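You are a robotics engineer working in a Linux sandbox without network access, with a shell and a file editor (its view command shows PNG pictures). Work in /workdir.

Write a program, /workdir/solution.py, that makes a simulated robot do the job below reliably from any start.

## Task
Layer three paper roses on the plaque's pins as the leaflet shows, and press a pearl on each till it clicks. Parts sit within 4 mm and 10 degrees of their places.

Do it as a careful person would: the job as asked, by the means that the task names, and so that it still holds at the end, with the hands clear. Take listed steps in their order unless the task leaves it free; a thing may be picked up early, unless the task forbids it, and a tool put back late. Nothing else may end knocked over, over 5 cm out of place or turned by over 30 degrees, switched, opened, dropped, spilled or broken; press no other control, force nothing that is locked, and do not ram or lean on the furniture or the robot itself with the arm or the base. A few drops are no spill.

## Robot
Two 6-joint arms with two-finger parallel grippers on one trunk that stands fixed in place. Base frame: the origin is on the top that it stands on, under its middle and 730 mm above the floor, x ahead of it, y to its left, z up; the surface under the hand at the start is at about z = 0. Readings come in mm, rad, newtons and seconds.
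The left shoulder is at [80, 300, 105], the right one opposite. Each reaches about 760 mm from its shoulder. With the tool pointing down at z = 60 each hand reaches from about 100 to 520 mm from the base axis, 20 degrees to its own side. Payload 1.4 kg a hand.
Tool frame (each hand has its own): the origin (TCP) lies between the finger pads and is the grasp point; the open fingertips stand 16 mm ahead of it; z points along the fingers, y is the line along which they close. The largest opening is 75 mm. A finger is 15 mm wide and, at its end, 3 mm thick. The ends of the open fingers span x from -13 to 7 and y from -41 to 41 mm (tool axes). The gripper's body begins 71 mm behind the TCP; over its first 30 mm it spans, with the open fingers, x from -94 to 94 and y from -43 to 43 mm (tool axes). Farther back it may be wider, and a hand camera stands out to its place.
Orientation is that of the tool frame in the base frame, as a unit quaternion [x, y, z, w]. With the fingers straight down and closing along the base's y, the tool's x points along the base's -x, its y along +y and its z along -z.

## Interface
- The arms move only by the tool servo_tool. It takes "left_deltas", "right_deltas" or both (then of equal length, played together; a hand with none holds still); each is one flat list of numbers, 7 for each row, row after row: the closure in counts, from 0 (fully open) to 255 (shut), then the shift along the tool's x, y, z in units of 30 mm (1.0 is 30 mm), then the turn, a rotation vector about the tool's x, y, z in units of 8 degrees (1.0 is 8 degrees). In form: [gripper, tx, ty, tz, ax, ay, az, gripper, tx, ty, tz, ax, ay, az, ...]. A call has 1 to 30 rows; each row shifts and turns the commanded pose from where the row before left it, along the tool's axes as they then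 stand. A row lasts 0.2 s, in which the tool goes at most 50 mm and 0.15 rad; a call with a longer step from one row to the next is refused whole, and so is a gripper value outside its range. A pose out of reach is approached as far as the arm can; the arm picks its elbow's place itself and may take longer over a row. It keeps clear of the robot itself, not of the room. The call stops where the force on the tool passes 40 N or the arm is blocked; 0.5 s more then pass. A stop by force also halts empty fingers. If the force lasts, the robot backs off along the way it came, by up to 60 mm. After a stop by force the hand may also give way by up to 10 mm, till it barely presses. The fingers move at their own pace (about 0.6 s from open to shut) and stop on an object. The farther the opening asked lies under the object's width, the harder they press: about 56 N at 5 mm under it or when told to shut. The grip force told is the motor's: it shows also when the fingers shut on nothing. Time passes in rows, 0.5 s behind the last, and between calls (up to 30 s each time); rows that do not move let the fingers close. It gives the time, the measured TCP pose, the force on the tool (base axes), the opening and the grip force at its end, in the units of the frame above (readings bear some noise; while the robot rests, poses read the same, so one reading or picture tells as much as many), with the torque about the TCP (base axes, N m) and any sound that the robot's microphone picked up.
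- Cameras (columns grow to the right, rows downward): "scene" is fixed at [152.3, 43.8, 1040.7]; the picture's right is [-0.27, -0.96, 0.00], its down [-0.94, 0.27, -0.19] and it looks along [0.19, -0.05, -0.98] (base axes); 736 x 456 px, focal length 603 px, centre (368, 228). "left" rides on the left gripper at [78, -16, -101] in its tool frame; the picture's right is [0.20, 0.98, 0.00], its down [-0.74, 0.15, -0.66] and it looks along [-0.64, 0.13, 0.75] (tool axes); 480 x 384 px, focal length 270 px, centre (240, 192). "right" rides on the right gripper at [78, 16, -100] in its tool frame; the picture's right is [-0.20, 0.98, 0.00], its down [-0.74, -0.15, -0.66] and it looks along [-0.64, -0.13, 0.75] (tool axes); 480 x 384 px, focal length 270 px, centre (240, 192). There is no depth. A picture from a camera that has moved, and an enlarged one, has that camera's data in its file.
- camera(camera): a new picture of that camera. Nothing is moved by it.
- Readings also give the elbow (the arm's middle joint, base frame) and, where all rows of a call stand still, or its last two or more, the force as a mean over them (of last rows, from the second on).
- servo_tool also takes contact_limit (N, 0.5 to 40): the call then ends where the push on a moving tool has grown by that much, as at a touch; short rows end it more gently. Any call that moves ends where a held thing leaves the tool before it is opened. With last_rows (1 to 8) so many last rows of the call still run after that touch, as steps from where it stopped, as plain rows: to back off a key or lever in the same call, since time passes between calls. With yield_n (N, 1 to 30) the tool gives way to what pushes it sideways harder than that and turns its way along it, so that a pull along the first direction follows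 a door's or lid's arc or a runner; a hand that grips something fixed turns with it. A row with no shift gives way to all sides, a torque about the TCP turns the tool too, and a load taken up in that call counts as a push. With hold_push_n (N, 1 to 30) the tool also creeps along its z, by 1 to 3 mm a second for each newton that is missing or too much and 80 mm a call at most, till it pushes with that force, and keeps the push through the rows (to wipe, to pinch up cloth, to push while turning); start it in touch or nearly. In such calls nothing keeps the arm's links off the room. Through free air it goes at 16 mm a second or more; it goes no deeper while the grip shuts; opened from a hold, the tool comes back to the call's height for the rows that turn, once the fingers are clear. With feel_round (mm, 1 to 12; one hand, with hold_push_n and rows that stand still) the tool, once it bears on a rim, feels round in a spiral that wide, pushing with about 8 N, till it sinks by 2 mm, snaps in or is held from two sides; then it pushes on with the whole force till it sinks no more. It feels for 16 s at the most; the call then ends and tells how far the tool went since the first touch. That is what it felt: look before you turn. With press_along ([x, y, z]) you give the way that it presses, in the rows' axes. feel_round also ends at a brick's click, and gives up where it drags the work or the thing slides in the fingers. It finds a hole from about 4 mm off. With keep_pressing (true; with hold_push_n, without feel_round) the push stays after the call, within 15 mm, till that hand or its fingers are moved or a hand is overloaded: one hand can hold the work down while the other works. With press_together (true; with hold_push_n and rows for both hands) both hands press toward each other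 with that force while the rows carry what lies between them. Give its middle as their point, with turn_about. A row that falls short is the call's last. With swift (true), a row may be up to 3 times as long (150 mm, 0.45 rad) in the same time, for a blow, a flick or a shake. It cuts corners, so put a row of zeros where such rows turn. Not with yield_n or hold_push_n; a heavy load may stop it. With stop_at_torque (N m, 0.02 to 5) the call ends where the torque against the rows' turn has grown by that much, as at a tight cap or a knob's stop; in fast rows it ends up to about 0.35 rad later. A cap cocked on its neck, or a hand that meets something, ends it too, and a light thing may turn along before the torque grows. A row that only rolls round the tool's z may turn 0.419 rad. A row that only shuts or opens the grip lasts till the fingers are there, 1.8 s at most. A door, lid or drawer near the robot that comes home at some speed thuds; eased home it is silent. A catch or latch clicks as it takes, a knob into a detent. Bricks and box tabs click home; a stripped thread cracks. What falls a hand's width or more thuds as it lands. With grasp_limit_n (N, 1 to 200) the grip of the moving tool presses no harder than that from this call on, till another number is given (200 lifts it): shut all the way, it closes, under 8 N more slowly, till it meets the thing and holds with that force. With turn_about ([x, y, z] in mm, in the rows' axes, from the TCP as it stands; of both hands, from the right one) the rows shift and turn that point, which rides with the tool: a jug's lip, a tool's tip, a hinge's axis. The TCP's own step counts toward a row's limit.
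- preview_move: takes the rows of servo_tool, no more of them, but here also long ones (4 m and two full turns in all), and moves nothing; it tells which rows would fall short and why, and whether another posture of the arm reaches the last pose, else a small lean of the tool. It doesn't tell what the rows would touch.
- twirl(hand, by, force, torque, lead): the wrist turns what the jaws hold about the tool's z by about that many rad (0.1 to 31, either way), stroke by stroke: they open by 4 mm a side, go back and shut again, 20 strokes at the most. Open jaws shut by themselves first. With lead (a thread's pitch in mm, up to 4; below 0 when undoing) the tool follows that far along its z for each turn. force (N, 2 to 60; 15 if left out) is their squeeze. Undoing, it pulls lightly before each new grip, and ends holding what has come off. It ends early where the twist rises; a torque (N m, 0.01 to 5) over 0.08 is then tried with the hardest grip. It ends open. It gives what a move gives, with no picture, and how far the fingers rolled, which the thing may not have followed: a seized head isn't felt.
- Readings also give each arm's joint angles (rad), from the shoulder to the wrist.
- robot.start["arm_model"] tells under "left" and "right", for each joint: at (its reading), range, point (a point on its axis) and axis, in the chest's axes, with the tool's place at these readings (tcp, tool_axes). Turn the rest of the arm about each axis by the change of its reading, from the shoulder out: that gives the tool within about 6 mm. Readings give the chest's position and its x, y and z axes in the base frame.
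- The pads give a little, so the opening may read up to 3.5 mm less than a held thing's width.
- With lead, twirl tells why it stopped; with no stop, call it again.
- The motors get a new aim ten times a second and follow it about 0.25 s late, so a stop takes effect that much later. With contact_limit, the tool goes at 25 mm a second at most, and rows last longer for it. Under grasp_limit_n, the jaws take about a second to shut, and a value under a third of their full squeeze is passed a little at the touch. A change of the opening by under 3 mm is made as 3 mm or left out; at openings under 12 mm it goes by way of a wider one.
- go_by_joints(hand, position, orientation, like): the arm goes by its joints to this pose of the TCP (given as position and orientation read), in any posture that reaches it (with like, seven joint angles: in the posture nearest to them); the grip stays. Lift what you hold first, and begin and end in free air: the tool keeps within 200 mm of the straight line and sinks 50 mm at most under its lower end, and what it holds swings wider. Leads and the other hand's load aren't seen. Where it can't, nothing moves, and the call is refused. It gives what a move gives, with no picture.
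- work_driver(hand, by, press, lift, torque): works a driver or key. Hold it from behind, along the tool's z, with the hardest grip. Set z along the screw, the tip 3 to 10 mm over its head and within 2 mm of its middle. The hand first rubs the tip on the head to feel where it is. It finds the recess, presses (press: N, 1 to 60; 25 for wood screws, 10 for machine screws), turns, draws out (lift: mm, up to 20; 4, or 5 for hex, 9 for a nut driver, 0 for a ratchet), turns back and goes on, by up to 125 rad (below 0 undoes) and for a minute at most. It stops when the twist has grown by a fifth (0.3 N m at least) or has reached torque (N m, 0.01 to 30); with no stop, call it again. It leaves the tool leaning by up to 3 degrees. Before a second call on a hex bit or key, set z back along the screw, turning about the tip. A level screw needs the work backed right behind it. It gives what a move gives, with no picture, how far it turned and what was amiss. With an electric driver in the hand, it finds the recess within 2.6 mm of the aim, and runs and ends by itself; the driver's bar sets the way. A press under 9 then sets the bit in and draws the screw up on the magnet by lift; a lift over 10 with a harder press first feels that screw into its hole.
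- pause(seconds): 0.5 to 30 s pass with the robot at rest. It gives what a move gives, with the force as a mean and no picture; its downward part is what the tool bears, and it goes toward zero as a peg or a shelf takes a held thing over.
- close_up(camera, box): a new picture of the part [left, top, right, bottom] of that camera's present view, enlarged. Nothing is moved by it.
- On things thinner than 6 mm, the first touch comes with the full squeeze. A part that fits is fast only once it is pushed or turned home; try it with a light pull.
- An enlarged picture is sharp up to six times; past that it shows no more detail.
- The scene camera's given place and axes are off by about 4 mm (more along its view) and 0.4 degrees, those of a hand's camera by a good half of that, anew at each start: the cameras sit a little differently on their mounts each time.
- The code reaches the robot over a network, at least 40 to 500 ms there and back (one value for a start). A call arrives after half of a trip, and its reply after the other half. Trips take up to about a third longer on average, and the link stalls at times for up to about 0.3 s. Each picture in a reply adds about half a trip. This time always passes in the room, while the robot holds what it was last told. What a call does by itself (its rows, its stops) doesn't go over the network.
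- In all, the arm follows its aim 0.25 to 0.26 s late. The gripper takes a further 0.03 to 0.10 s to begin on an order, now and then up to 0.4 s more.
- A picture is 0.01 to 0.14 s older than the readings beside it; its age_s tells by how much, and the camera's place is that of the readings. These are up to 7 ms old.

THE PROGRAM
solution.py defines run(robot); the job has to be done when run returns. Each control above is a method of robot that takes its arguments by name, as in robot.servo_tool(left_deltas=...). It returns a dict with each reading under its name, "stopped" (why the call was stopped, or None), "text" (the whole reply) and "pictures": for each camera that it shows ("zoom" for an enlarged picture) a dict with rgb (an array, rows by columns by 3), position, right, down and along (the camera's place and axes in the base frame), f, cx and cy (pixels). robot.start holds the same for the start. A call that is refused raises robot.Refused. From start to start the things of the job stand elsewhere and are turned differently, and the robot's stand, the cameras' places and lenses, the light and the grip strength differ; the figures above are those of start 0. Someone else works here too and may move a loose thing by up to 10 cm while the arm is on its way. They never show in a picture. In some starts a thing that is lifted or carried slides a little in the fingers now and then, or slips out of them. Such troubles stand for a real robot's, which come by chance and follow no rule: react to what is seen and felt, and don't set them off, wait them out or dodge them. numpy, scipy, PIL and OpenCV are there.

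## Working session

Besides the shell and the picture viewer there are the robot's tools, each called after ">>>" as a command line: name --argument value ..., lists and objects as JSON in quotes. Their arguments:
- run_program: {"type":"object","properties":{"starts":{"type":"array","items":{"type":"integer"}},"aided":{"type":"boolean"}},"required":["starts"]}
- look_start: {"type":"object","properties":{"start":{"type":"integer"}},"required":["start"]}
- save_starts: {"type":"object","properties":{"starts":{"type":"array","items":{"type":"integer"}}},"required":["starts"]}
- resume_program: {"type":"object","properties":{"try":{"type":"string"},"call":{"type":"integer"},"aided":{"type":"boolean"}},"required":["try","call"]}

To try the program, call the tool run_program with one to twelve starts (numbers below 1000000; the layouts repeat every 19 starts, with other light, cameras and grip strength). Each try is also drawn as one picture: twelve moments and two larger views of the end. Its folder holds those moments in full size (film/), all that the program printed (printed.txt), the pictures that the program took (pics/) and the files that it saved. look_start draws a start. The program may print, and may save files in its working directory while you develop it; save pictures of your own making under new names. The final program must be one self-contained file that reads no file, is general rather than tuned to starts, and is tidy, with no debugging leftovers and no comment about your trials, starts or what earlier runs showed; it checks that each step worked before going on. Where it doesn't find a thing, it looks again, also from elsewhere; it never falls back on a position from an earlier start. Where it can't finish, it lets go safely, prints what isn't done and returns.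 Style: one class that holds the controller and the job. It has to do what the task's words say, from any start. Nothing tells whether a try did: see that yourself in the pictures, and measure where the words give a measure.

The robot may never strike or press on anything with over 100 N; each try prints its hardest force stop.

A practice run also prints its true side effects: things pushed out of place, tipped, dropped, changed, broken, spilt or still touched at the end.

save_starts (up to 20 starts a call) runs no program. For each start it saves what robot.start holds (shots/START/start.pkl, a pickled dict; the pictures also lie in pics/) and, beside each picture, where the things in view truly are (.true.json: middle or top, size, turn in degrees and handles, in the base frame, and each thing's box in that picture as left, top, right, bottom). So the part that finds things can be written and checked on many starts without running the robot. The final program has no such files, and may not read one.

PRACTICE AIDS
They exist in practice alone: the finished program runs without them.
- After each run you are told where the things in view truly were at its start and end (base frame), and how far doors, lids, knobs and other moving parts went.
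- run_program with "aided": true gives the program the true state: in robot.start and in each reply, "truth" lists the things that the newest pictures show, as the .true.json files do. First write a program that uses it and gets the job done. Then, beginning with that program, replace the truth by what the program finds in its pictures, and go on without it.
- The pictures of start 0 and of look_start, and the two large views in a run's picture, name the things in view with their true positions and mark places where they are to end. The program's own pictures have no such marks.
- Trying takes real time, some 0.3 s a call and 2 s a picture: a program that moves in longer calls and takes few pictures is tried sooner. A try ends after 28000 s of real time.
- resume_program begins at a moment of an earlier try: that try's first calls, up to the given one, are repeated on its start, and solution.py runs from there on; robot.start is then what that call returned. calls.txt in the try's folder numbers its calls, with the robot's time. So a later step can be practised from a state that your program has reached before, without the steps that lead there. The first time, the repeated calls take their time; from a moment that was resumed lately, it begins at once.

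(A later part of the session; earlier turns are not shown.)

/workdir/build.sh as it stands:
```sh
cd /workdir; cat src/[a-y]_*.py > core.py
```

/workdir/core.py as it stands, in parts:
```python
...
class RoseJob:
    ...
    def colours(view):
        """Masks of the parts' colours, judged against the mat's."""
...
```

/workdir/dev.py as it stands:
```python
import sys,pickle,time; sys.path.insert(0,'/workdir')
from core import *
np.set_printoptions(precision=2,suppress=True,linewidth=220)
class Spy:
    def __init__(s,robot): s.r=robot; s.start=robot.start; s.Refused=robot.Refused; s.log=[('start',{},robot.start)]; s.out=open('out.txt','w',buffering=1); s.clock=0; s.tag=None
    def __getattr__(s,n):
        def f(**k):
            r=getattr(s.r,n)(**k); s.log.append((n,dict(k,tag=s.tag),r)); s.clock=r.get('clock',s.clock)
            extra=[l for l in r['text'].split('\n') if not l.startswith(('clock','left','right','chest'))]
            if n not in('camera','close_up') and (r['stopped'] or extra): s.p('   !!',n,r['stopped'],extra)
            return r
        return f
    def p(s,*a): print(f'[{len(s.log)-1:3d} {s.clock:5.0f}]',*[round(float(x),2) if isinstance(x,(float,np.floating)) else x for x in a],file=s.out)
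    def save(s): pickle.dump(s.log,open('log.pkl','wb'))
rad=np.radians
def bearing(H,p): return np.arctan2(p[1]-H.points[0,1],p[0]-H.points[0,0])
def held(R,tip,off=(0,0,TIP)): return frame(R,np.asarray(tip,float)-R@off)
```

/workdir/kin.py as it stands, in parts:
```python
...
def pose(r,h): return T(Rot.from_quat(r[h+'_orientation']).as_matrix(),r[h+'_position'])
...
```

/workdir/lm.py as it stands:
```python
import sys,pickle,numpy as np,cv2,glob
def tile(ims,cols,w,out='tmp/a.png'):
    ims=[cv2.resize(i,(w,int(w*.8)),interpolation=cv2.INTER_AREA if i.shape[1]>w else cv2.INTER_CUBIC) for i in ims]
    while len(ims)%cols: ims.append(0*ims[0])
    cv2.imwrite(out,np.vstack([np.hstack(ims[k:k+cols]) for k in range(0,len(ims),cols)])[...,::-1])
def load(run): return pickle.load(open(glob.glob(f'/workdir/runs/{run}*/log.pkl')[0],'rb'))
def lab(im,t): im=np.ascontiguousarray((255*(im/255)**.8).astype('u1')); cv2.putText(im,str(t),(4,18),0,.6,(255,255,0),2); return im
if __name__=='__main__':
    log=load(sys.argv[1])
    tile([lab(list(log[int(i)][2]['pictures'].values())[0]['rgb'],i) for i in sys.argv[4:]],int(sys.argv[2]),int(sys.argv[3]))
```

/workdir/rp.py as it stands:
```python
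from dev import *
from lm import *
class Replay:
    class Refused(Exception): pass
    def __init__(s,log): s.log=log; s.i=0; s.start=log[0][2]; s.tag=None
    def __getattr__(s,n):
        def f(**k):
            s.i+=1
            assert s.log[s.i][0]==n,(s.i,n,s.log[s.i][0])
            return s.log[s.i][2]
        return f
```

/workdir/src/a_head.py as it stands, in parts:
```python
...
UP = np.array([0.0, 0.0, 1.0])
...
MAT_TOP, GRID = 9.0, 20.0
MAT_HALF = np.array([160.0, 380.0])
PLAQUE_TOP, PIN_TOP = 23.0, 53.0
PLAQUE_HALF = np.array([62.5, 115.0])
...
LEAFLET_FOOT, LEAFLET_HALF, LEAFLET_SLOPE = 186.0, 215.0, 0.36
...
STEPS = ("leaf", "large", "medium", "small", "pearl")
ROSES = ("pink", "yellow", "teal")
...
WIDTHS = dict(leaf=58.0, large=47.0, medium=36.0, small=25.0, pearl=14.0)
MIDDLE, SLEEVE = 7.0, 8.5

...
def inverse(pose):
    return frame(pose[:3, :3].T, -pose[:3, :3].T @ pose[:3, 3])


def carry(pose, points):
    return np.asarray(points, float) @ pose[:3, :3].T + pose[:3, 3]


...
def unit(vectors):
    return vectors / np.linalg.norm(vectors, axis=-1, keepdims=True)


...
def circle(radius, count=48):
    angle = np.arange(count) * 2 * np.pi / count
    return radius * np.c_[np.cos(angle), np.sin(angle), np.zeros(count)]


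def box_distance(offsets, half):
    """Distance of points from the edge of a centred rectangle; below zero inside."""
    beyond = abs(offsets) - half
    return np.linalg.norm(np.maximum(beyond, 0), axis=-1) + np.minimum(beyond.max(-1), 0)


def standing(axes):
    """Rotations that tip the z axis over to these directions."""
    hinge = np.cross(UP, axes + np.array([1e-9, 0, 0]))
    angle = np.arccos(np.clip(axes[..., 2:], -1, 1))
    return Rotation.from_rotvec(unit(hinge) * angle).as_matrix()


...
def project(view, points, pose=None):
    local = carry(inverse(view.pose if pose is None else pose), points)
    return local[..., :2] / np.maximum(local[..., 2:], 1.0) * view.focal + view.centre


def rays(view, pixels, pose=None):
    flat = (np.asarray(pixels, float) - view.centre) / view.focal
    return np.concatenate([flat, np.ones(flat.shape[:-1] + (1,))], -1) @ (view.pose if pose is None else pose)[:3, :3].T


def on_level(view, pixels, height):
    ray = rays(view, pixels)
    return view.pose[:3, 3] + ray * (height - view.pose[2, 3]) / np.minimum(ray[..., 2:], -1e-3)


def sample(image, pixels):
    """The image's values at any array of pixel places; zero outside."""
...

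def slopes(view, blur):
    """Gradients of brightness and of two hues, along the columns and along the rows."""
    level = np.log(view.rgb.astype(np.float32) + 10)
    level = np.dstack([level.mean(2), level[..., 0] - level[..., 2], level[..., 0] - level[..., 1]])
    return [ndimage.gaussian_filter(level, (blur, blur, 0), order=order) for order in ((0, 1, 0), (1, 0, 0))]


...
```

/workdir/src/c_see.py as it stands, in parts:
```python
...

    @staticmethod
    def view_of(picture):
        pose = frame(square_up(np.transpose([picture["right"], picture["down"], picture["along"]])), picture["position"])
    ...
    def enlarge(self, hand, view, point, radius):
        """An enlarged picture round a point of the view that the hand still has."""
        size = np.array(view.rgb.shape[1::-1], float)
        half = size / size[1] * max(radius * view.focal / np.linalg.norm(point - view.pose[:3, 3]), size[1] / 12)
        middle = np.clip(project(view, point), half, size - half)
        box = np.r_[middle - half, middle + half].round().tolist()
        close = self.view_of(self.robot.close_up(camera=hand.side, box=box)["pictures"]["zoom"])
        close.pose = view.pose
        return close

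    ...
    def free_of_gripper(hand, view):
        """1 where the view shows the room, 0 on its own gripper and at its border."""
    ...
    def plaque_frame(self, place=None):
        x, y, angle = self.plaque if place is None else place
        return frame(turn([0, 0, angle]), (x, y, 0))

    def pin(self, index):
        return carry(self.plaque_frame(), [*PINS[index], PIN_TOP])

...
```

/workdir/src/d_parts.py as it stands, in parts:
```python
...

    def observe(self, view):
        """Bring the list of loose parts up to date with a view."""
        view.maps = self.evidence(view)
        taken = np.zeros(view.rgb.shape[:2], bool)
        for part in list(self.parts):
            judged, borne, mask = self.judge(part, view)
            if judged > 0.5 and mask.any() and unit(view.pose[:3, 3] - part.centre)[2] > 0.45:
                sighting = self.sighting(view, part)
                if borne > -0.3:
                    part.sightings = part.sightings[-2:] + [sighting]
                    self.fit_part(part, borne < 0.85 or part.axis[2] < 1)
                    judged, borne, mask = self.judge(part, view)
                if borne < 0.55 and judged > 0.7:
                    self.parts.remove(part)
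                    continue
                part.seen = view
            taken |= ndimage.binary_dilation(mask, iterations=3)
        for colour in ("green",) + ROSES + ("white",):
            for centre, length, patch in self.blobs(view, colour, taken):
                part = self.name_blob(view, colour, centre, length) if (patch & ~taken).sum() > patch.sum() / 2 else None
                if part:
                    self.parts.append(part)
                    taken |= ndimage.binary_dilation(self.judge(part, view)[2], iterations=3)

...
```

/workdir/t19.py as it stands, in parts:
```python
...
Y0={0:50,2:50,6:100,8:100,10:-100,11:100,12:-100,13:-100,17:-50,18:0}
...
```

```bash
cd /workdir && python - <<'E'
s=open('src/d_parts.py').read()
s=s.replace("self.parts.remove(part)","self.forget(part)")
s=s.replace("    def observe(self",'''    def forget(self, part):
        self.parts = [each for each in self.parts if each is not part]

    def observe(self''')
open('src/d_parts.py','w').write(s)
E
sh build.sh; export OMP_NUM_THREADS=1; (python t20.py survey 0 2 6 8 10 > tmp/o1 & python t20.py survey 11 12 13 17 18 > tmp/o2; wait); cat tmp/o1 tmp/o2
```

```text
0 12/15 rms 2.9 10s
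     green leaf layer [537.0, 308.0, 16.0] d=9.0 dz=-7.3 tilt 176/0 az -168 n=2
     large yellow petal layer [202.0, 199.0, 8.0] d=1.3 dz=0.2 tilt 0/5 az 0 n=2
     medium yellow petal layer [213.0, 92.0, 12.0] d=1.0 dz=-0.0 tilt 54/51 az 175 n=3
     small yellow petal layer [443.0, 249.0, 16.0] d=0.8 dz=4.7 tilt 137/0 az -127 n=3
     small teal petal layer [393.0, -162.0, 16.0] d=0.2 dz=1.1 tilt 13/0 az 18 n=3
     MISS pearl cap [449.0, 158.0, 16.0] 89
     MISS pearl cap [347.0, -123.0, 16.0] 89
     MISS pearl cap [423.0, 104.0, 16.0] 89
     EXTRA medium pink [ 297. -294.   22.] tilt 149 n=3 call 25
     EXTRA medium teal [ 396. -376.   10.] tilt 34 n=3 call 25
2 11/15 rms 1.5 9s
     green leaf layer [356.0, 396.0, 16.0] d=3.1 dz=0.0 tilt 0/0 az 0 n=3
     green leaf layer [489.0, -238.0, 16.0] d=2.7 dz=0.0 tilt 0/0 az 0 n=1
     large pink petal layer [226.0, -63.0, 16.0] d=0.7 dz=0.8 tilt 9/0 az -99 n=2
     large yellow petal layer [211.0, 215.0, 11.0] d=0.5 dz=0.0 tilt 35/33 az -170 n=3
     MISS small yellow petal layer [448.0, 115.0, 16.0] 0
     MISS pearl cap [535.0, 80.0, 16.0] 89
     MISS pearl cap [521.0, -30.0, 16.0] 89
     MISS pearl cap [534.0, 116.0, 16.0] 89
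     EXTRA pearl white [451. 118.  17.] tilt 106 n=1 call 17
6 11/14 rms 1.8 10s
     MISS green leaf layer [180.0, -213.0, 16.0] 0
     green leaf layer [408.0, -89.0, 16.0] d=4.0 dz=0.0 tilt 0/0 az 0 n=3
     small yellow petal layer [330.0, 227.0, 16.0] d=0.8 dz=1.5 tilt 20/0 az -30 n=2
     small teal petal layer [289.0, -131.0, 16.0] d=0.9 dz=1.4 tilt 17/0 az 34 n=3
     MISS pearl cap [414.0, -5.0, 16.0] 89
     MISS pearl cap [331.0, -61.0, 16.0] 89
     pearl cap [426.0, 277.0, 16.0] d=3.2 dz=1.9 tilt 54/89 az -146 n=1
     EXTRA small pink [ 330. -259.   18.] tilt 34 n=3 call 25
     EXTRA leaf green [178. 464.  16.] tilt 0 n=1 call 10
8 12/13 rms 2.1 10s
     large pink petal layer [495.0, -229.0, 16.0] d=0.7 dz=0.8 tilt 9/0 az 154 n=3
     medium teal petal layer [326.0, 490.0, 9.0] d=2.2 dz=-0.3 tilt 19/13 az 88 n=2
     small yellow petal layer [420.0, 168.0, 16.0] d=3.8 dz=2.4 tilt 40/0 az 28 n=1
     small teal petal layer [470.0, 106.0, 16.0] d=0.2 dz=1.2 tilt 15/0 az 36 n=3
     pearl cap [459.0, 225.0, 16.0] d=1.3 dz=0.7 tilt 76/89 az 144 n=3
     pearl cap [526.0, 247.0, 16.0] d=5.2 dz=2.0 tilt 46/89 az 173 n=1
     MISS pearl cap [431.0, 25.0, 16.0] 89
     EXTRA leaf green [ 284. -221.   16.] tilt 0 n=3 call 23
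     EXTRA small teal [ 315. -324.    9.] tilt 42 n=3 call 25
     EXTRA leaf green [190. 431.   7.] tilt 0 n=2 call 12
     EXTRA small pink [ 496. -241.   18.] tilt 40 n=3 call 25
10 12/15 rms 1.9 8s
     green leaf layer [414.0, 242.0, 16.0] d=3.5 dz=0.0 tilt 0/0 az 0 n=3
     green leaf layer [373.0, -440.0, 16.0] d=3.4 dz=0.0 tilt 0/0 az 0 n=2
     large pink petal layer [470.0, -374.0, 16.0] d=0.4 dz=0.7 tilt 8/0 az 144 n=2
     large yellow petal layer [185.0, 193.0, 7.0] d=3.0 dz=2.6 tilt 27/0 az 98 n=2
     small yellow petal layer [477.0, -58.0, 16.0] d=1.8 dz=1.3 tilt 16/0 az -42 n=2
     MISS pearl cap [559.0, -283.0, 9.0] 123
     MISS pearl cap [530.0, -179.0, 16.0] 89
     MISS pearl cap [488.0, 129.0, 16.0] 89
     EXTRA small teal [526.  84.  21.] tilt 130 n=3 call 17
     EXTRA small pink [446.  72.  18.] tilt 37 n=3 call 17
     EXTRA pearl white [301. 308.   8.] tilt 15 n=1 call 12
11 11/15 rms 3.7 8s
     green leaf layer [292.0, 303.0, 16.0] d=2.7 dz=0.0 tilt 0/0 az 0 n=2
     green leaf layer [498.0, -40.0, 16.0] d=10.5 dz=-6.3 tilt 178/0 az -48 n=1
     MISS large pink petal layer [473.0, -209.0, 16.0] 0
     medium yellow petal layer [210.0, 204.0, 11.0] d=0.5 dz=-0.8 tilt 40/36 az -170 n=2
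     MISS small yellow petal layer [548.0, 243.0, 10.0] 64
     small teal petal layer [391.0, -116.0, 16.0] d=0.9 dz=1.4 tilt 19/0 az 42 n=3
     MISS pearl cap [447.0, 70.0, 16.0] 89
     pearl cap [507.0, 236.0, 16.0] d=4.4 dz=1.6 tilt 63/89 az -128 n=1
     MISS pearl cap [498.0, 180.0, 16.0] 89
     EXTRA medium pink [ 470. -206.   22.] tilt 148 n=3 call 25
12 11/15 rms 1.4 10s
     green leaf layer [417.0, 291.0, 11.0] d=2.5 dz=-1.1 tilt 22/26 az 89 n=3
     green leaf layer [208.0, -82.0, 11.0] d=2.1 dz=-1.3 tilt 157/24 az 19 n=2
     large pink petal layer [413.0, -366.0, 16.0] d=0.7 dz=0.8 tilt 10/0 az 162 n=3
     MISS small pink petal layer [537.0, 1.0, 16.0] 0
     MISS small yellow petal layer [376.0, 76.0, 16.0] 0
     small teal petal layer [509.0, -187.0, 16.0] d=1.0 dz=1.1 tilt 14/0 az 10 n=3
     MISS pearl cap [420.0, 76.0, 16.0] 89
     pearl cap [529.0, -285.0, 16.0] d=0.5 dz=1.2 tilt 70/89 az -77 n=2
     MISS pearl cap [436.0, -142.0, 16.0] 89
     EXTRA pearl white [328. 277.  18.] tilt 26 n=1 call 12
     EXTRA pearl white [376.  79.  19.] tilt 129 n=1 call 17
13 12/15 rms 2.3 10s
     green leaf layer [465.0, 201.0, 16.0] d=2.5 dz=0.0 tilt 0/0 az 0 n=3
     green leaf layer [471.0, -307.0, 16.0] d=6.8 dz=-6.8 tilt 180/0 az 92 n=2
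     MISS large teal petal layer [480.0, 88.0, 16.0] 0
     medium yellow petal layer [513.0, -407.0, 16.0] d=2.6 dz=0.0 tilt 0/0 az 0 n=1
     MISS small yellow petal layer [459.0, -164.0, 16.0] 0
     small teal petal layer [342.0, -258.0, 16.0] d=0.6 dz=1.5 tilt 19/0 az 47 n=2
     pearl cap [427.0, -48.0, 16.0] d=0.9 dz=1.2 tilt 71/89 az 112 n=3
     MISS pearl cap [465.0, -212.0, 16.0] 89
     pearl cap [549.0, -314.0, 7.0] d=0.5 dz=0.5 tilt 79/88 az 127 n=1
     EXTRA medium teal [479.  89.  18.] tilt 26 n=2 call 17
     EXTRA pearl white [301. 276.  18.] tilt 20 n=1 call 12
     EXTRA pearl white [ 467. -163.   17.] tilt 100 n=1 call 19
17 12/15 rms 2.7 10s
     MISS green leaf layer [297.0, 240.0, 16.0] 0
     green leaf layer [346.0, -318.0, 16.0] d=1.8 dz=-5.4 tilt 176/0 az 176 n=1
     green leaf layer [455.0, -240.0, 16.0] d=3.8 dz=0.0 tilt 0/0 az 0 n=2
     large pink petal layer [462.0, -352.0, 16.0] d=1.2 dz=0.8 tilt 9/0 az 157 n=3
     medium pink petal layer [528.0, -14.0, 16.0] d=2.5 dz=1.0 tilt 10/0 az 123 n=1
     medium yellow petal layer [210.0, -131.0, 11.0] d=1.2 dz=-0.7 tilt 41/36 az 176 n=3
     medium teal petal layer [202.0, 88.0, 7.0] d=1.3 dz=0.8 tilt 8/0 az 14 n=3
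     small pink petal layer [455.0, -88.0, 16.0] d=1.5 dz=4.3 tilt 142/0 az -71 n=3
     small yellow petal layer [537.0, 61.0, 16.0] d=0.8 dz=2.2 tilt 36/0 az 36 n=1
     MISS pearl cap [451.0, -45.0, 16.0] 89
     MISS pearl cap [553.0, -194.0, 7.0] 89
     pearl cap [523.0, -68.0, 16.0] d=7.5 dz=1.9 tilt 54/89 az 150 n=1
18 11/14 rms 1.7 8s
     green leaf layer [441.0, 389.0, 12.0] d=0.6 dz=1.1 tilt 30/28 az 86 n=2
     green leaf layer [201.0, -94.0, 8.0] d=3.0 dz=1.7 tilt 0/6 az 0 n=2
     large pink petal layer [446.0, -262.0, 16.0] d=1.0 dz=0.9 tilt 10/0 az 162 n=3
     large yellow petal layer [212.0, 330.0, 12.0] d=0.2 dz=-0.2 tilt 33/36 az -176 n=2
     medium pink petal layer [374.0, 228.0, 16.0] d=1.1 dz=0.9 tilt 9/0 az 155 n=3
     medium yellow petal layer [210.0, 70.0, 9.0] d=2.8 dz=0.8 tilt 0/14 az 0 n=3
     MISS small yellow petal layer [482.0, 119.0, 16.0] 0
     MISS pearl cap [503.0, 12.0, 16.0] 89
     pearl cap [425.0, 145.0, 16.0] d=2.7 dz=1.9 tilt 53/89 az -130 n=1
     MISS pearl cap [555.0, -20.0, 9.0] 0
     EXTRA small teal [ 497. -206.   17.] tilt 17 n=3 call 25
     EXTRA pearl white [486. 123.  17.] tilt 112 n=1 call 17
     EXTRA pearl white [ 137. -153.    9.] tilt 20 n=1 call 21
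```

```bash
cd /workdir && cat > t21.py <<'E'
from rp import *
D=pickle.load(open('tmp/V12b.pkl','rb'))
C=dict(green=(0,255,0),teal=(0,255,255),pink=(255,0,255),yellow=(255,200,0),white=(255,255,255))
ims=[]
for a in sys.argv[1:]:
    st,call=map(int,a.split(':')); v=[v for v in D[st][0] if v.call==call][0]
    m=RoseJob.colours(v); im=(v.rgb*0.35).astype('u1')
    for k in m: im[m[k]]=C[k]
    ims+= [lab(v.rgb,a+' '+str(v.mat_colour.round())),im]
tile(ims,4,480)
E
python t21.py 0:2 0:17 0:25 2:17 12:12 18:21
```

```text
(no output)
```

View /workdir/tmp/a.png

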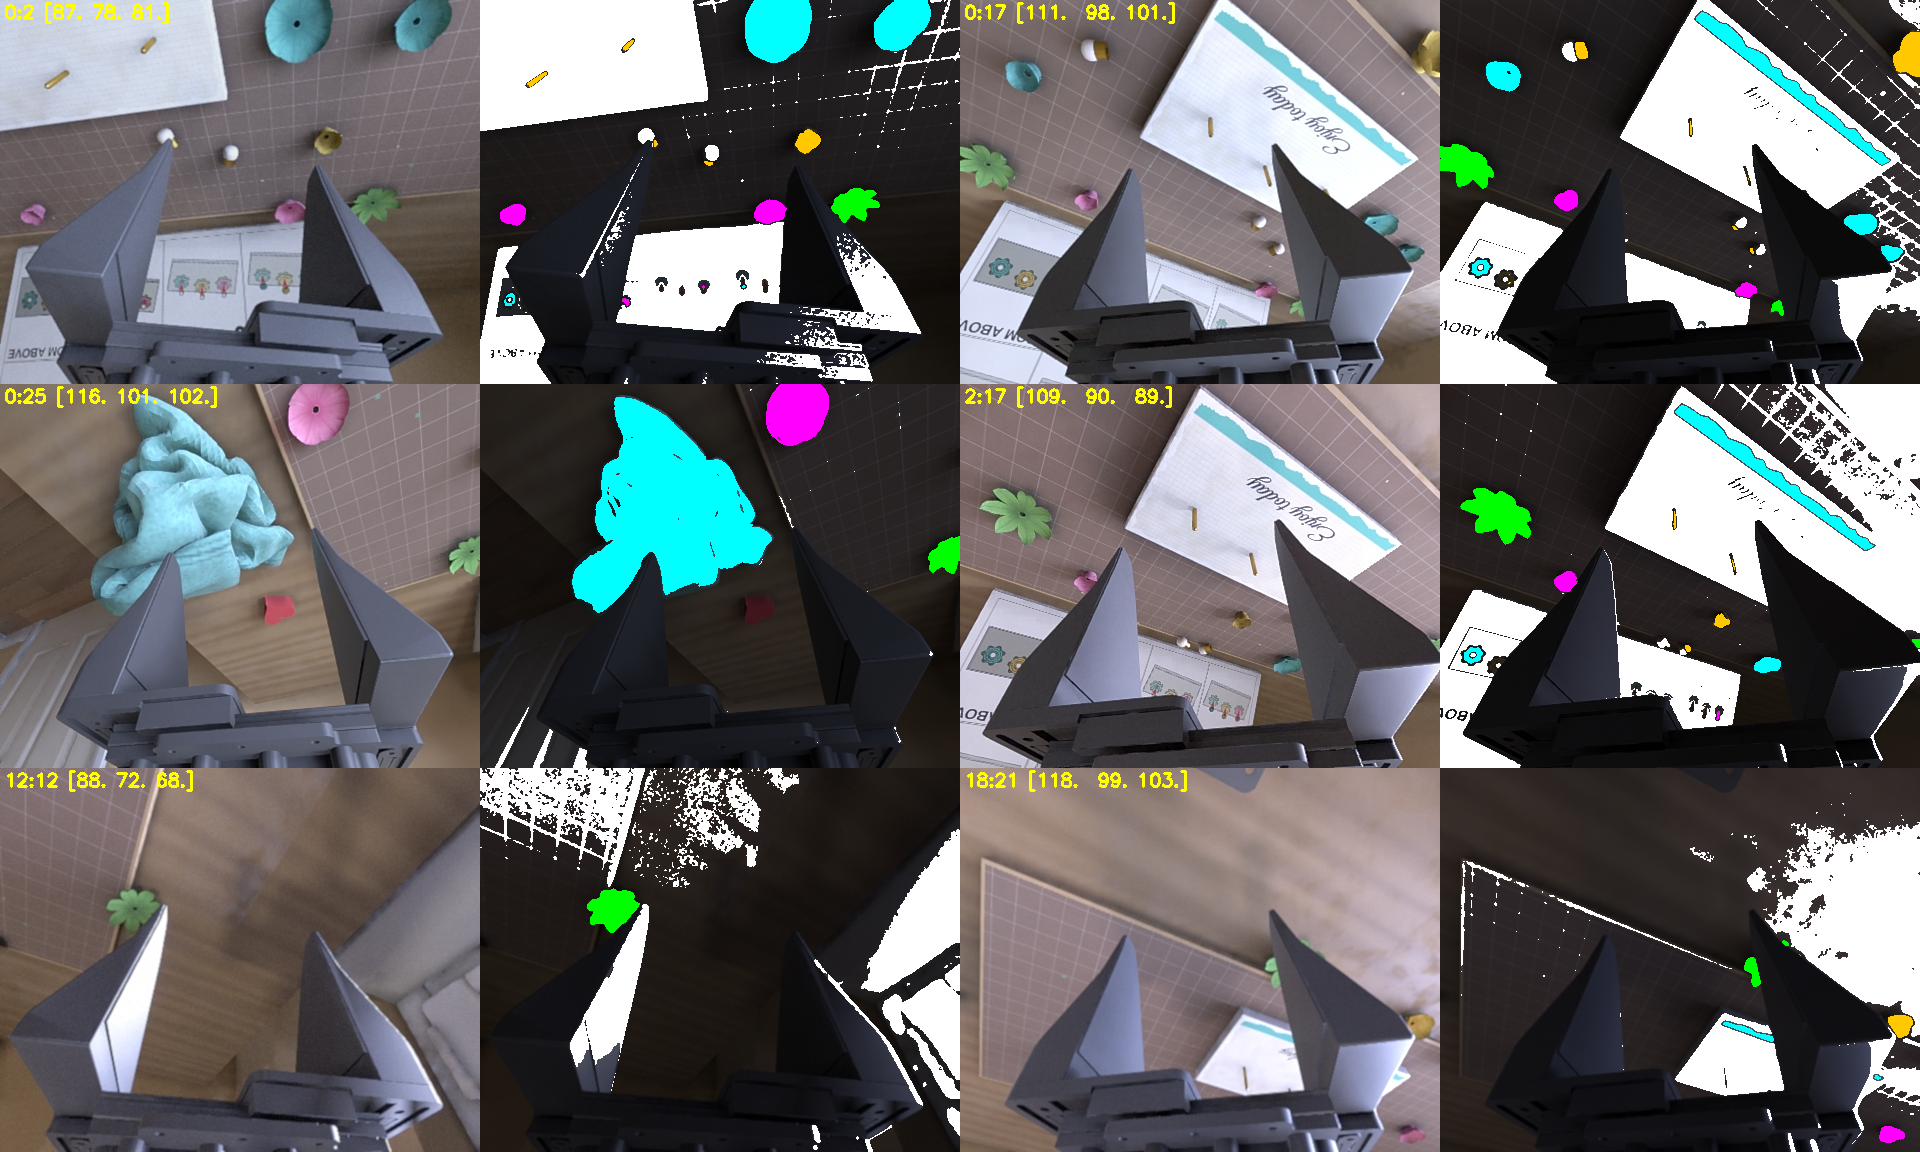

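```bash
cd /workdir && cat > src/d_parts.py <<'E'

    # ---------------------------------------------------------------- finding the parts

    def ground(self, places):
        """Height of the table, the mat or the plaque under these places."""
        on_plaque = (abs((places[..., :2] - self.plaque[:2]) @ self.plaque_frame()[:2, :2]) < PLAQUE_HALF).all(-1)
        return np.where(on_plaque, PLAQUE_TOP, MAT_TOP * (abs(places[..., :2] - self.mat) < MAT_HALF).all(-1))

    def in_workspace(self, place):
        behind_leaflet = place[0] > self.mat[0] + LEAFLET_FOOT and abs(place[1] - self.mat[1]) < LEAFLET_HALF + 100
        return box_distance(place[:2] - self.mat, MAT_HALF) < 160 and not behind_leaflet

    @staticmethod
    def paint(view, points):
        """Mask of what the hull of these points covers in a view."""
        mask = np.zeros(view.rgb.shape[:2], np.uint8)
        if carry(inverse(view.pose), points)[:, 2].min() > 20:
            cv2.fillConvexPoly(mask, cv2.convexHull((project(view, points) * 16).astype(np.int32)), 1, shift=4)
        return mask > 0

    @staticmethod
    def colours(view):
        """Masks of the parts' colours, judged against the mat's."""
        level = np.log((cv2.GaussianBlur(view.rgb.astype(np.float32), (0, 0), 0.8) + 4) / (view.mat_colour + 4))
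        red, blue, light = level[..., 0] - level[..., 1], level[..., 2] - level[..., 1], level.mean(2)
        return dict(green=(red < -0.33) & (blue < -0.22), teal=(red < -0.48) & (blue >= -0.22),
                    pink=(red > 0.18) & (blue > 0.17) & (red - blue < 0.45),
                    yellow=(blue < np.minimum(-0.47 + 0.25 * light, -0.38)) & (red > -0.33) & (red - blue > 0.3),
                    white=(light > 0.15) & (abs(red + 0.15) < 0.13) & (blue > -0.3) & (blue < 0.2))

    def read_colours(self, view, scale):
        """Give a view a map for each colour: 1 where it shows it, -1 where it doesn't, 0 where it can't tell."""
        free, masks = view.free > 0, self.colours(view)
        for index, height in enumerate(self.heights):
            foot = self.pin(index) * [1, 1, 0] + PLAQUE_TOP * UP
            free &= ~self.paint(view, np.vstack([foot + circle(4, 8), foot + circle(4, 8) + 33 * UP]))
            if height:
                free &= ~self.paint(view, np.vstack([foot + circle(31) + 7 * UP, foot + circle(15) + (8 + 7 * height) * UP]))
        band = carry(self.plaque_frame(), [(x, y, z) for x in (-66, -42) for y in (-118, 118) for z in (MAT_TOP, PLAQUE_TOP)])
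        masks["teal"] &= ~self.paint(view, band)
        for colour in ("green",) + ROSES:
            filled = np.zeros(free.shape, np.uint8)
            patches = opened(masks[colour] & free, 0.7 * scale).astype(np.uint8)
            for contour in cv2.findContours(patches, cv2.RETR_EXTERNAL, cv2.CHAIN_APPROX_SIMPLE)[0]:
                cv2.fillPoly(filled, [cv2.convexHull(contour) if colour == "green" else contour], 1)
            masks[colour] = filled > 0
        masks["white"] = opened(masks["white"], 1.5 * scale)
        view.maps = {colour: ((2 * mask - 1) * free).astype(np.float32) for colour, mask in masks.items()}
        view.maps["white"] *= ~opened(masks["white"], 10 * scale)
        light = np.log(view.rgb.astype(np.float32) + 8).max(2)
        dip = cv2.morphologyEx(cv2.GaussianBlur(light, (0, 0), 0.4 * scale), cv2.MORPH_BLACKHAT, np.ones((int(8 * scale),) * 2))
        view.maps["hole"] = cv2.GaussianBlur(np.minimum(dip / 0.4, 1) * free, (0, 0), 1.2 * scale)

    def resting(self, kind, centres, axes):
        """Middles, skins and normals of parts with these axes, let down onto the ground at these places."""
        points, normals = (each @ standing(axes).transpose(0, 2, 1) for each in self.skins[kind])
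        points = points + centres[:, None] * [1, 1, 0]
        lift = (self.ground(points) - points[..., 2]).max(1)
        return np.c_[centres[:, :2], lift], points + lift[:, None, None] * UP, normals

    def agreement(self, part, view, centres, points, normals):
        """Area in which a view bears out these skins less that in which it doesn't, the area judged, and all."""
        facing = np.maximum(np.einsum("hpi,hi->hp", normals, unit(view.pose[:3, 3] - centres)), 0)
        pixels = project(view, points)
        seen = sample(view.maps[part.colour], pixels)
        if part.kind == "pearl":
            sleeve = self.skins["pearl"][0][:, 2] < SLEEVE - MIDDLE
            seen = np.where(sleeve, sample(view.maps["yellow"], pixels), seen)
        return (facing * seen).sum(1), (facing * abs(seen)).sum(1), facing.sum(1)

    def fit_part(self, part):
        """Set the part where, and as, it fits its sightings best; upright unless a tilt fits clearly better."""
        def scores(centres, axes):
            centres, points, normals = self.resting(part.kind, centres, axes)
            total = 0
            for view in part.sightings:
                total = total + self.agreement(part, view, centres, points, normals)[0]
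                facing = (unit(view.pose[:3, 3] - centres) * axes).sum(1, keepdims=True)
                holes = project(view, centres + axes * (HUB * (facing > 0) - MIDDLE))
                total += 2 * WIDTHS[part.kind] * sample(view.maps["hole"], holes) * (abs(facing[:, 0]) > 0.5) * (part.kind != "pearl")
            return centres, total

        def polish(centre, axis, wobble):
            for spread in (2.5, 1.6, 1.0, 0.6, 0.35, 0.2):
                steps = np.vstack([np.zeros(6), self.random.normal(size=(40, 6))]) * spread
                axes = unit(axis + wobble * steps[:, 3:])
                centres, score = scores(centre + steps[:, :3], axes)
                centre, axis = centres[score.argmax()], axes[score.argmax()]
            return score.max(), centre, axis

        eye = part.sightings[-1].pose[:3, 3]
        axes = np.vstack([UP, part.axis, unit(self.random.normal(size=(200, 3)))])
        centres = np.tile(part.centre, (len(axes), 1))
        for _ in range(2):
            heights = self.resting(part.kind, centres, axes)[0][:, 2:]
            centres = eye + (part.centre - eye) * (heights - eye[2]) / (part.centre[2] - eye[2])
        upright = polish(centres[0], UP, 0.0)
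        centres += (upright[1] - centres[0]) * (part.kind != "pearl")
        order, starts = np.argsort(-scores(centres, axes)[1]), [1]
        for each in order[:40]:
            if (axes[starts] @ axes[each]).max() < 0.85 and len(starts) < 6:
                starts.append(each)
        tilted = max((polish(centres[each], axes[each], 0.08) for each in starts), key=lambda fit: fit[0])
        margin = 0.6 * WIDTHS[part.kind] * len(part.sightings)
        part.score, part.centre, part.axis = upright if upright[0] > tilted[0] - margin else tilted

    def judge(self, part, view):
        """The shares of a part that a view can judge and that it bears out, and the part's mask there."""
        lying = self.resting(part.kind, part.centre[None], part.axis[None])
        score, judged, whole = (each[0] for each in self.agreement(part, view, *lying))
        return judged / whole, score / (judged + 1e-6), self.paint(view, lying[1][0])

    def blobs(self, view, colour, taken):
        """Patches of a colour that no known part explains: their middles near the ground, their lengths and masks."""
        _, labels, stats, middles = cv2.connectedComponentsWithStats(((view.maps[colour] > 0) & ~taken).astype(np.uint8))
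        for label in np.flatnonzero(stats[1:, 4] >= 12) + 1:
            centre = on_level(view, middles[label], MAT_TOP + MIDDLE)
            centre = on_level(view, middles[label], self.ground(centre) + MIDDLE)
            sight = centre - view.pose[:3, 3]
            if -sight[2] > 0.5 * np.linalg.norm(sight) and self.in_workspace(centre):
                spots = unit(rays(view, np.argwhere(labels == label)[:, ::-1])) * np.linalg.norm(sight)
                breadth, length = 4 * np.sqrt(np.linalg.eigvalsh(np.cov(spots.T))[1:])
                yield centre, breadth, length, labels == label

    def forget(self, part):
        self.parts = [each for each in self.parts if each is not part]

    def observe(self, hand, view):
        """Bring the list of loose parts up to date with the view that the hand has."""
        self.read_colours(view, 1.3)
        taken = np.zeros(view.free.shape, bool)
        for part in self.parts:
            judged, borne, mask = self.judge(part, view)
            if judged > 0.7 and unit(view.pose[:3, 3] - part.centre)[2] > 0.5 and borne < (-0.5 if part.kind == "pearl" else 0.2):
                self.forget(part)
            else:
                taken |= widened(mask, 5 + 0.12 * np.sqrt(mask.sum()))
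        for colour in ("green",) + ROSES:
            for centre, breadth, length, patch in self.blobs(view, colour, taken):
                kinds = [kind for kind in (STEPS[:1] if colour == "green" else STEPS[1:5 if colour == "yellow" else 4])
                         if 0.6 * WIDTHS[kind] < length < 1.5 * WIDTHS[kind] and breadth > 0.22 * WIDTHS[kind]]
                whole = (view.free[widened(patch, 2)] > 0).mean() > 0.99
                if kinds and whole and not taken[patch].any():
                    part = self.name_blob(self.enlarge(hand, view, centre, 0.6 * length + 18), kinds, colour, centre)
                    if part:
                        self.parts.append(part)
                        taken |= widened(self.judge(part, view)[2], 3)

    def name_blob(self, close, kinds, colour, centre):
        """The part that an enlarged patch of colour is, if any."""
        self.read_colours(close, close.scale)
        found = []
        for kind in kinds:
            part = Record(kind=kind, colour="white" if kind == "pearl" else colour, centre=centre, axis=UP, sightings=[close])
            self.fit_part(part)
            if self.is_borne_out(part, close):
                found.append(part)
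        return max(found, key=lambda part: part.score, default=None)

    def is_borne_out(self, part, close):
        """Whether an enlarged view shows this part, with little of its colour round it."""
        judged, borne, mask = self.judge(part, close)
        rim = widened(mask, 3.5 * close.scale) & ~widened(mask, 1.5 * close.scale)
        spill = (close.maps["yellow" if part.kind == "pearl" else part.colour][rim] > 0).sum() / max(rim.sum(), 1)
        part.quality = judged, borne, spill
        return judged > 0.4 and borne > 0.6 and spill < 0.25 and self.in_workspace(part.centre)
E
python - <<'E'
s=open('/workdir/src/a_head.py').read()
s=s.replace("MIDDLE, SLEEVE = 7.0, 8.5","MIDDLE, HUB, SLEEVE = 7.0, 4.5, 8.5")
s=s.replace("def slopes(",'''def widened(mask, radius):
    return cv2.distanceTransform((~mask).astype(np.uint8), cv2.DIST_L2, 5) <= radius


def opened(mask, radius):
    """What is left of a mask where a disc of this radius fits into it."""
    return widened(~widened(~mask, radius), radius) & mask


def slopes(''')
open('/workdir/src/a_head.py','w').write(s)
s=open('/workdir/src/c_see.py').read()
old=s[s.index("        close.pose = view.pose\n"):s.index("    @staticmethod\n    def finger_outline")]
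new='''        close.pose, close.side = view.pose, hand.side
        close.scale = close.focal / np.linalg.norm(point - view.pose[:3, 3])
        close.free = self.free_of_gripper(hand, close)
        left, top, right, bottom = map(int, box)
        gain = np.median(close.rgb, (0, 1)) / np.median(view.rgb[top:bottom, left:right], (0, 1))
        close.mat_colour = view.mat_colour * gain
        return close

'''
s=s.replace(old,new)
open('/workdir/src/c_see.py','w').write(s)
E
sh build.sh; cat > t22.py <<'E'
from rp import *
from t19 import Y0
D=pickle.load(open('tmp/V12b.pkl','rb'))
ims=[]
for st in [int(a) for a in sys.argv[1:]]:
    V,T,H,sc=D[st]; J=RoseJob(None); J.hands=H; J.mat=np.array([280 if st==6 else 380,Y0[st]],float); J.plaque=np.r_[J.mat-[50,0],0]
    for v in V:
        if hasattr(v,'zoom'):
            z=v.zoom; _,name,c,tilt=v.tag; c=np.array(c); h=H[v.side]; h.opening=75
            z.scale=z.focal/np.linalg.norm(c-z.pose[:3,3]); z.free=J.free_of_gripper(h,z)
            k=v.focal/z.focal; l,t=(v.centre+.5-(z.centre+.5)*k).round().astype(int); r,b=l+int(480*k),t+int(384*k)
            gain=np.median(z.rgb,(0,1))/np.median(v.rgb[t:b,l:r],(0,1)); z.mat_colour=v.mat_colour*gain
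            kind=[k for k in STEPS if k in name][0]; col='white' if kind=='pearl' else [k for k in ('green',)+ROSES if k in name][0]
            t0=time.time(); J.read_colours(z,z.scale); p=Record(kind=kind,colour=col,centre=c+[1.5,-1,0],axis=UP,sightings=[z]); J.fit_part(p); ok=J.is_borne_out(p,z)
            e=p.centre+p.axis*(2 if kind=='pearl' else 0)-c
            print(st,kind,col,f'tilt {np.degrees(np.arccos(p.axis[2])):.0f}/{tilt} az {np.degrees(np.arctan2(p.axis[1],p.axis[0])):.0f}',e.round(1),ok,np.round(p.quality,2),f'gain {gain.mean():.2f} {time.time()-t0:.1f}s')
            im=z.rgb.copy()
            for cc,m in (((255,0,0),J.judge(p,z)[2]),((0,255,0),z.maps[col]>0),((0,0,255),(z.maps['yellow']>0)&(kind=='pearl'))):
                cv2.drawContours(im,cv2.findContours(m.astype('u1'),cv2.RETR_LIST,cv2.CHAIN_APPROX_NONE)[0],-1,cc,2)
            ims.append(lab(im,f'{st} {np.degrees(np.arccos(p.axis[2])):.0f}/{tilt}'))
tile(ims,7,270)
E
python t22.py 0 2 8 10 11 12 18
```

```text
0 large yellow tilt 10/5 az 173 [-0.1 -0.6 -0.2] True [1.   1.   0.03] gain 1.09 0.1s
0 medium yellow tilt 44/51 az -180 [-0.1 -0.1 -0.5] True [1.   0.98 0.02] gain 1.06 0.1s
0 pearl white tilt 82/89 az 162 [-0.5  0.6  0.6] True [0.98 0.87 0.  ] gain 1.01 0.2s
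0 pearl white tilt 88/89 az -166 [-0.2  0.  -0.1] True [0.99 0.84 0.  ] gain 1.04 0.2s
0 pearl white tilt 81/89 az -65 [0.2 0.4 0.7] True [0.97 0.73 0.  ] gain 1.01 0.2s
0 small pink tilt 0/0 az 0 [0.1 0.1 0. ] True [1.   0.92 0.  ] gain 1.04 0.2s
2 large yellow tilt 44/33 az 121 [-1.9  1.9  2.5] True [0.99 0.86 0.04] gain 1.16 0.1s
2 pearl white tilt 89/89 az -119 [ 0.7 -0.  -0. ] True [0.99 0.87 0.  ] gain 1.07 0.2s
2 pearl white tilt 83/89 az -28 [-0.8  0.6  0.5] True [0.99 0.82 0.  ] gain 1.23 0.1s
2 pearl white tilt 78/89 az 17 [-0.6 -0.1  1. ] True [1.   0.84 0.  ] gain 0.89 0.2s
2 small pink tilt 0/0 az 0 [ 0.3 -0.   0. ] True [1.   0.92 0.  ] gain 0.91 0.2s
8 medium teal tilt 9/13 az 89 [-1.6 -0.3  2.8] True [1.   0.97 0.01] gain 1.02 0.2s
8 pearl white tilt 87/89 az 141 [ 0.1  0.  -0.1] True [0.99 0.89 0.  ] gain 1.10 0.2s
8 pearl white tilt 83/89 az 152 [ 0.2 -0.3  0.4] True [0.99 0.9  0.  ] gain 1.16 0.2s
8 pearl white tilt 78/89 az -95 [ 0.  -0.4  1. ] True [0.98 0.79 0.  ] gain 0.94 0.2s
8 small pink tilt 0/0 az 0 [ 0.7 -0.1  0. ] True [0.99 0.94 0.  ] gain 0.97 0.2s
10 pearl white tilt 83/89 az 177 [0.  0.3 0.4] True [0.98 0.81 0.  ] gain 1.02 0.2s
10 pearl white tilt 121/123 az 178 [ 0.6  0.2 -1. ] True [0.99 0.66 0.  ] gain 1.11 0.2s
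10 pearl white tilt 87/89 az -44 [ 0.3  0.5 -0.1] True [0.98 0.61 0.  ] gain 0.96 0.2s
10 small pink tilt 0/0 az 0 [0.7 0.3 0. ] True [0.98 0.93 0.  ] gain 1.20 0.2s
11 medium yellow tilt 34/36 az 164 [ 0.4 -1.1 -0.9] True [1.   0.97 0.  ] gain 1.02 0.2s
11 small yellow tilt 43/64 az -1 [ 2.5 -0.3 -0.6] False [0.98 0.56 0.01] gain 1.02 0.2s
11 pearl white tilt 74/89 az 47 [-0.6  1.1  1.5] True [0.98 0.65 0.  ] gain 1.02 0.2s
11 pearl white tilt 87/89 az 177 [ 0.5  0.2 -0. ] True [0.98 0.86 0.  ] gain 0.98 0.2s
11 pearl white tilt 85/89 az -151 [0.4 0.7 0.2] True [0.99 0.89 0.  ] gain 0.91 0.2s
11 small pink tilt 0/0 az 0 [ 0.9 -0.   0. ] True [0.99 0.93 0.  ] gain 0.99 0.2s
12 leaf green tilt 165/26 az -96 [ 6.3  2.3 -4.7] True [0.93 1.   0.22] gain 1.13 0.1s
12 pearl white tilt 75/89 az -6 [-0.3 -0.6  1.4] True [0.98 0.71 0.  ] gain 1.00 0.2s
12 small pink tilt 0/0 az 0 [ 0.9 -0.6  0. ] True [0.99 0.91 0.01] gain 1.00 0.2s
12 leaf green tilt 166/24 az 16 [-0.2  0.1 -3.9] False [0.94 1.   0.3 ] gain 1.03 0.1s
12 pearl white tilt 74/89 az -80 [ 0.  -1.3  1.5] True [0.98 0.72 0.  ] gain 1.14 0.2s
12 pearl white tilt 86/89 az 16 [0.3 0.  0.1] True [0.99 0.71 0.  ] gain 1.30 0.2s
12 small pink tilt 0/0 az 0 [2.  0.8 0. ] True [1.   0.93 0.08] gain 1.19 0.2s
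18 leaf green tilt 21/28 az 111 [ 2.5  2.7 -1. ] True [1.   1.   0.21] gain 0.98 0.1s
18 large yellow tilt 151/36 az 21 [-0.2 -0.1  1.6] True [1.   1.   0.15] gain 1.04 0.1s
18 medium yellow tilt 9/14 az 166 [-1.1  0.6  1.4] True [1. 1. 0.] gain 0.97 0.1s
18 pearl white tilt 84/89 az -80 [ 0.3 -0.1  0.3] True [0.98 0.9  0.  ] gain 0.96 0.2s
18 pearl white tilt 81/89 az -107 [-0.7 -0.2  0.7] True [0.99 0.9  0.  ] gain 0.96 0.2s
18 small pink tilt 0/0 az 0 [ 0.9 -0.4  0. ] True [0.99 0.95 0.01] gain 1.14 0.2s
18 leaf green tilt 25/6 az -139 [-0.7 -0.7  3.2] True [1.   1.   0.23] gain 1.13 0.1s
18 pearl white tilt 132/0 az 20 [-5.7 -1.9 -0.6] False [ 0.98 -0.24  0.  ] gain 1.00 0.2s
```

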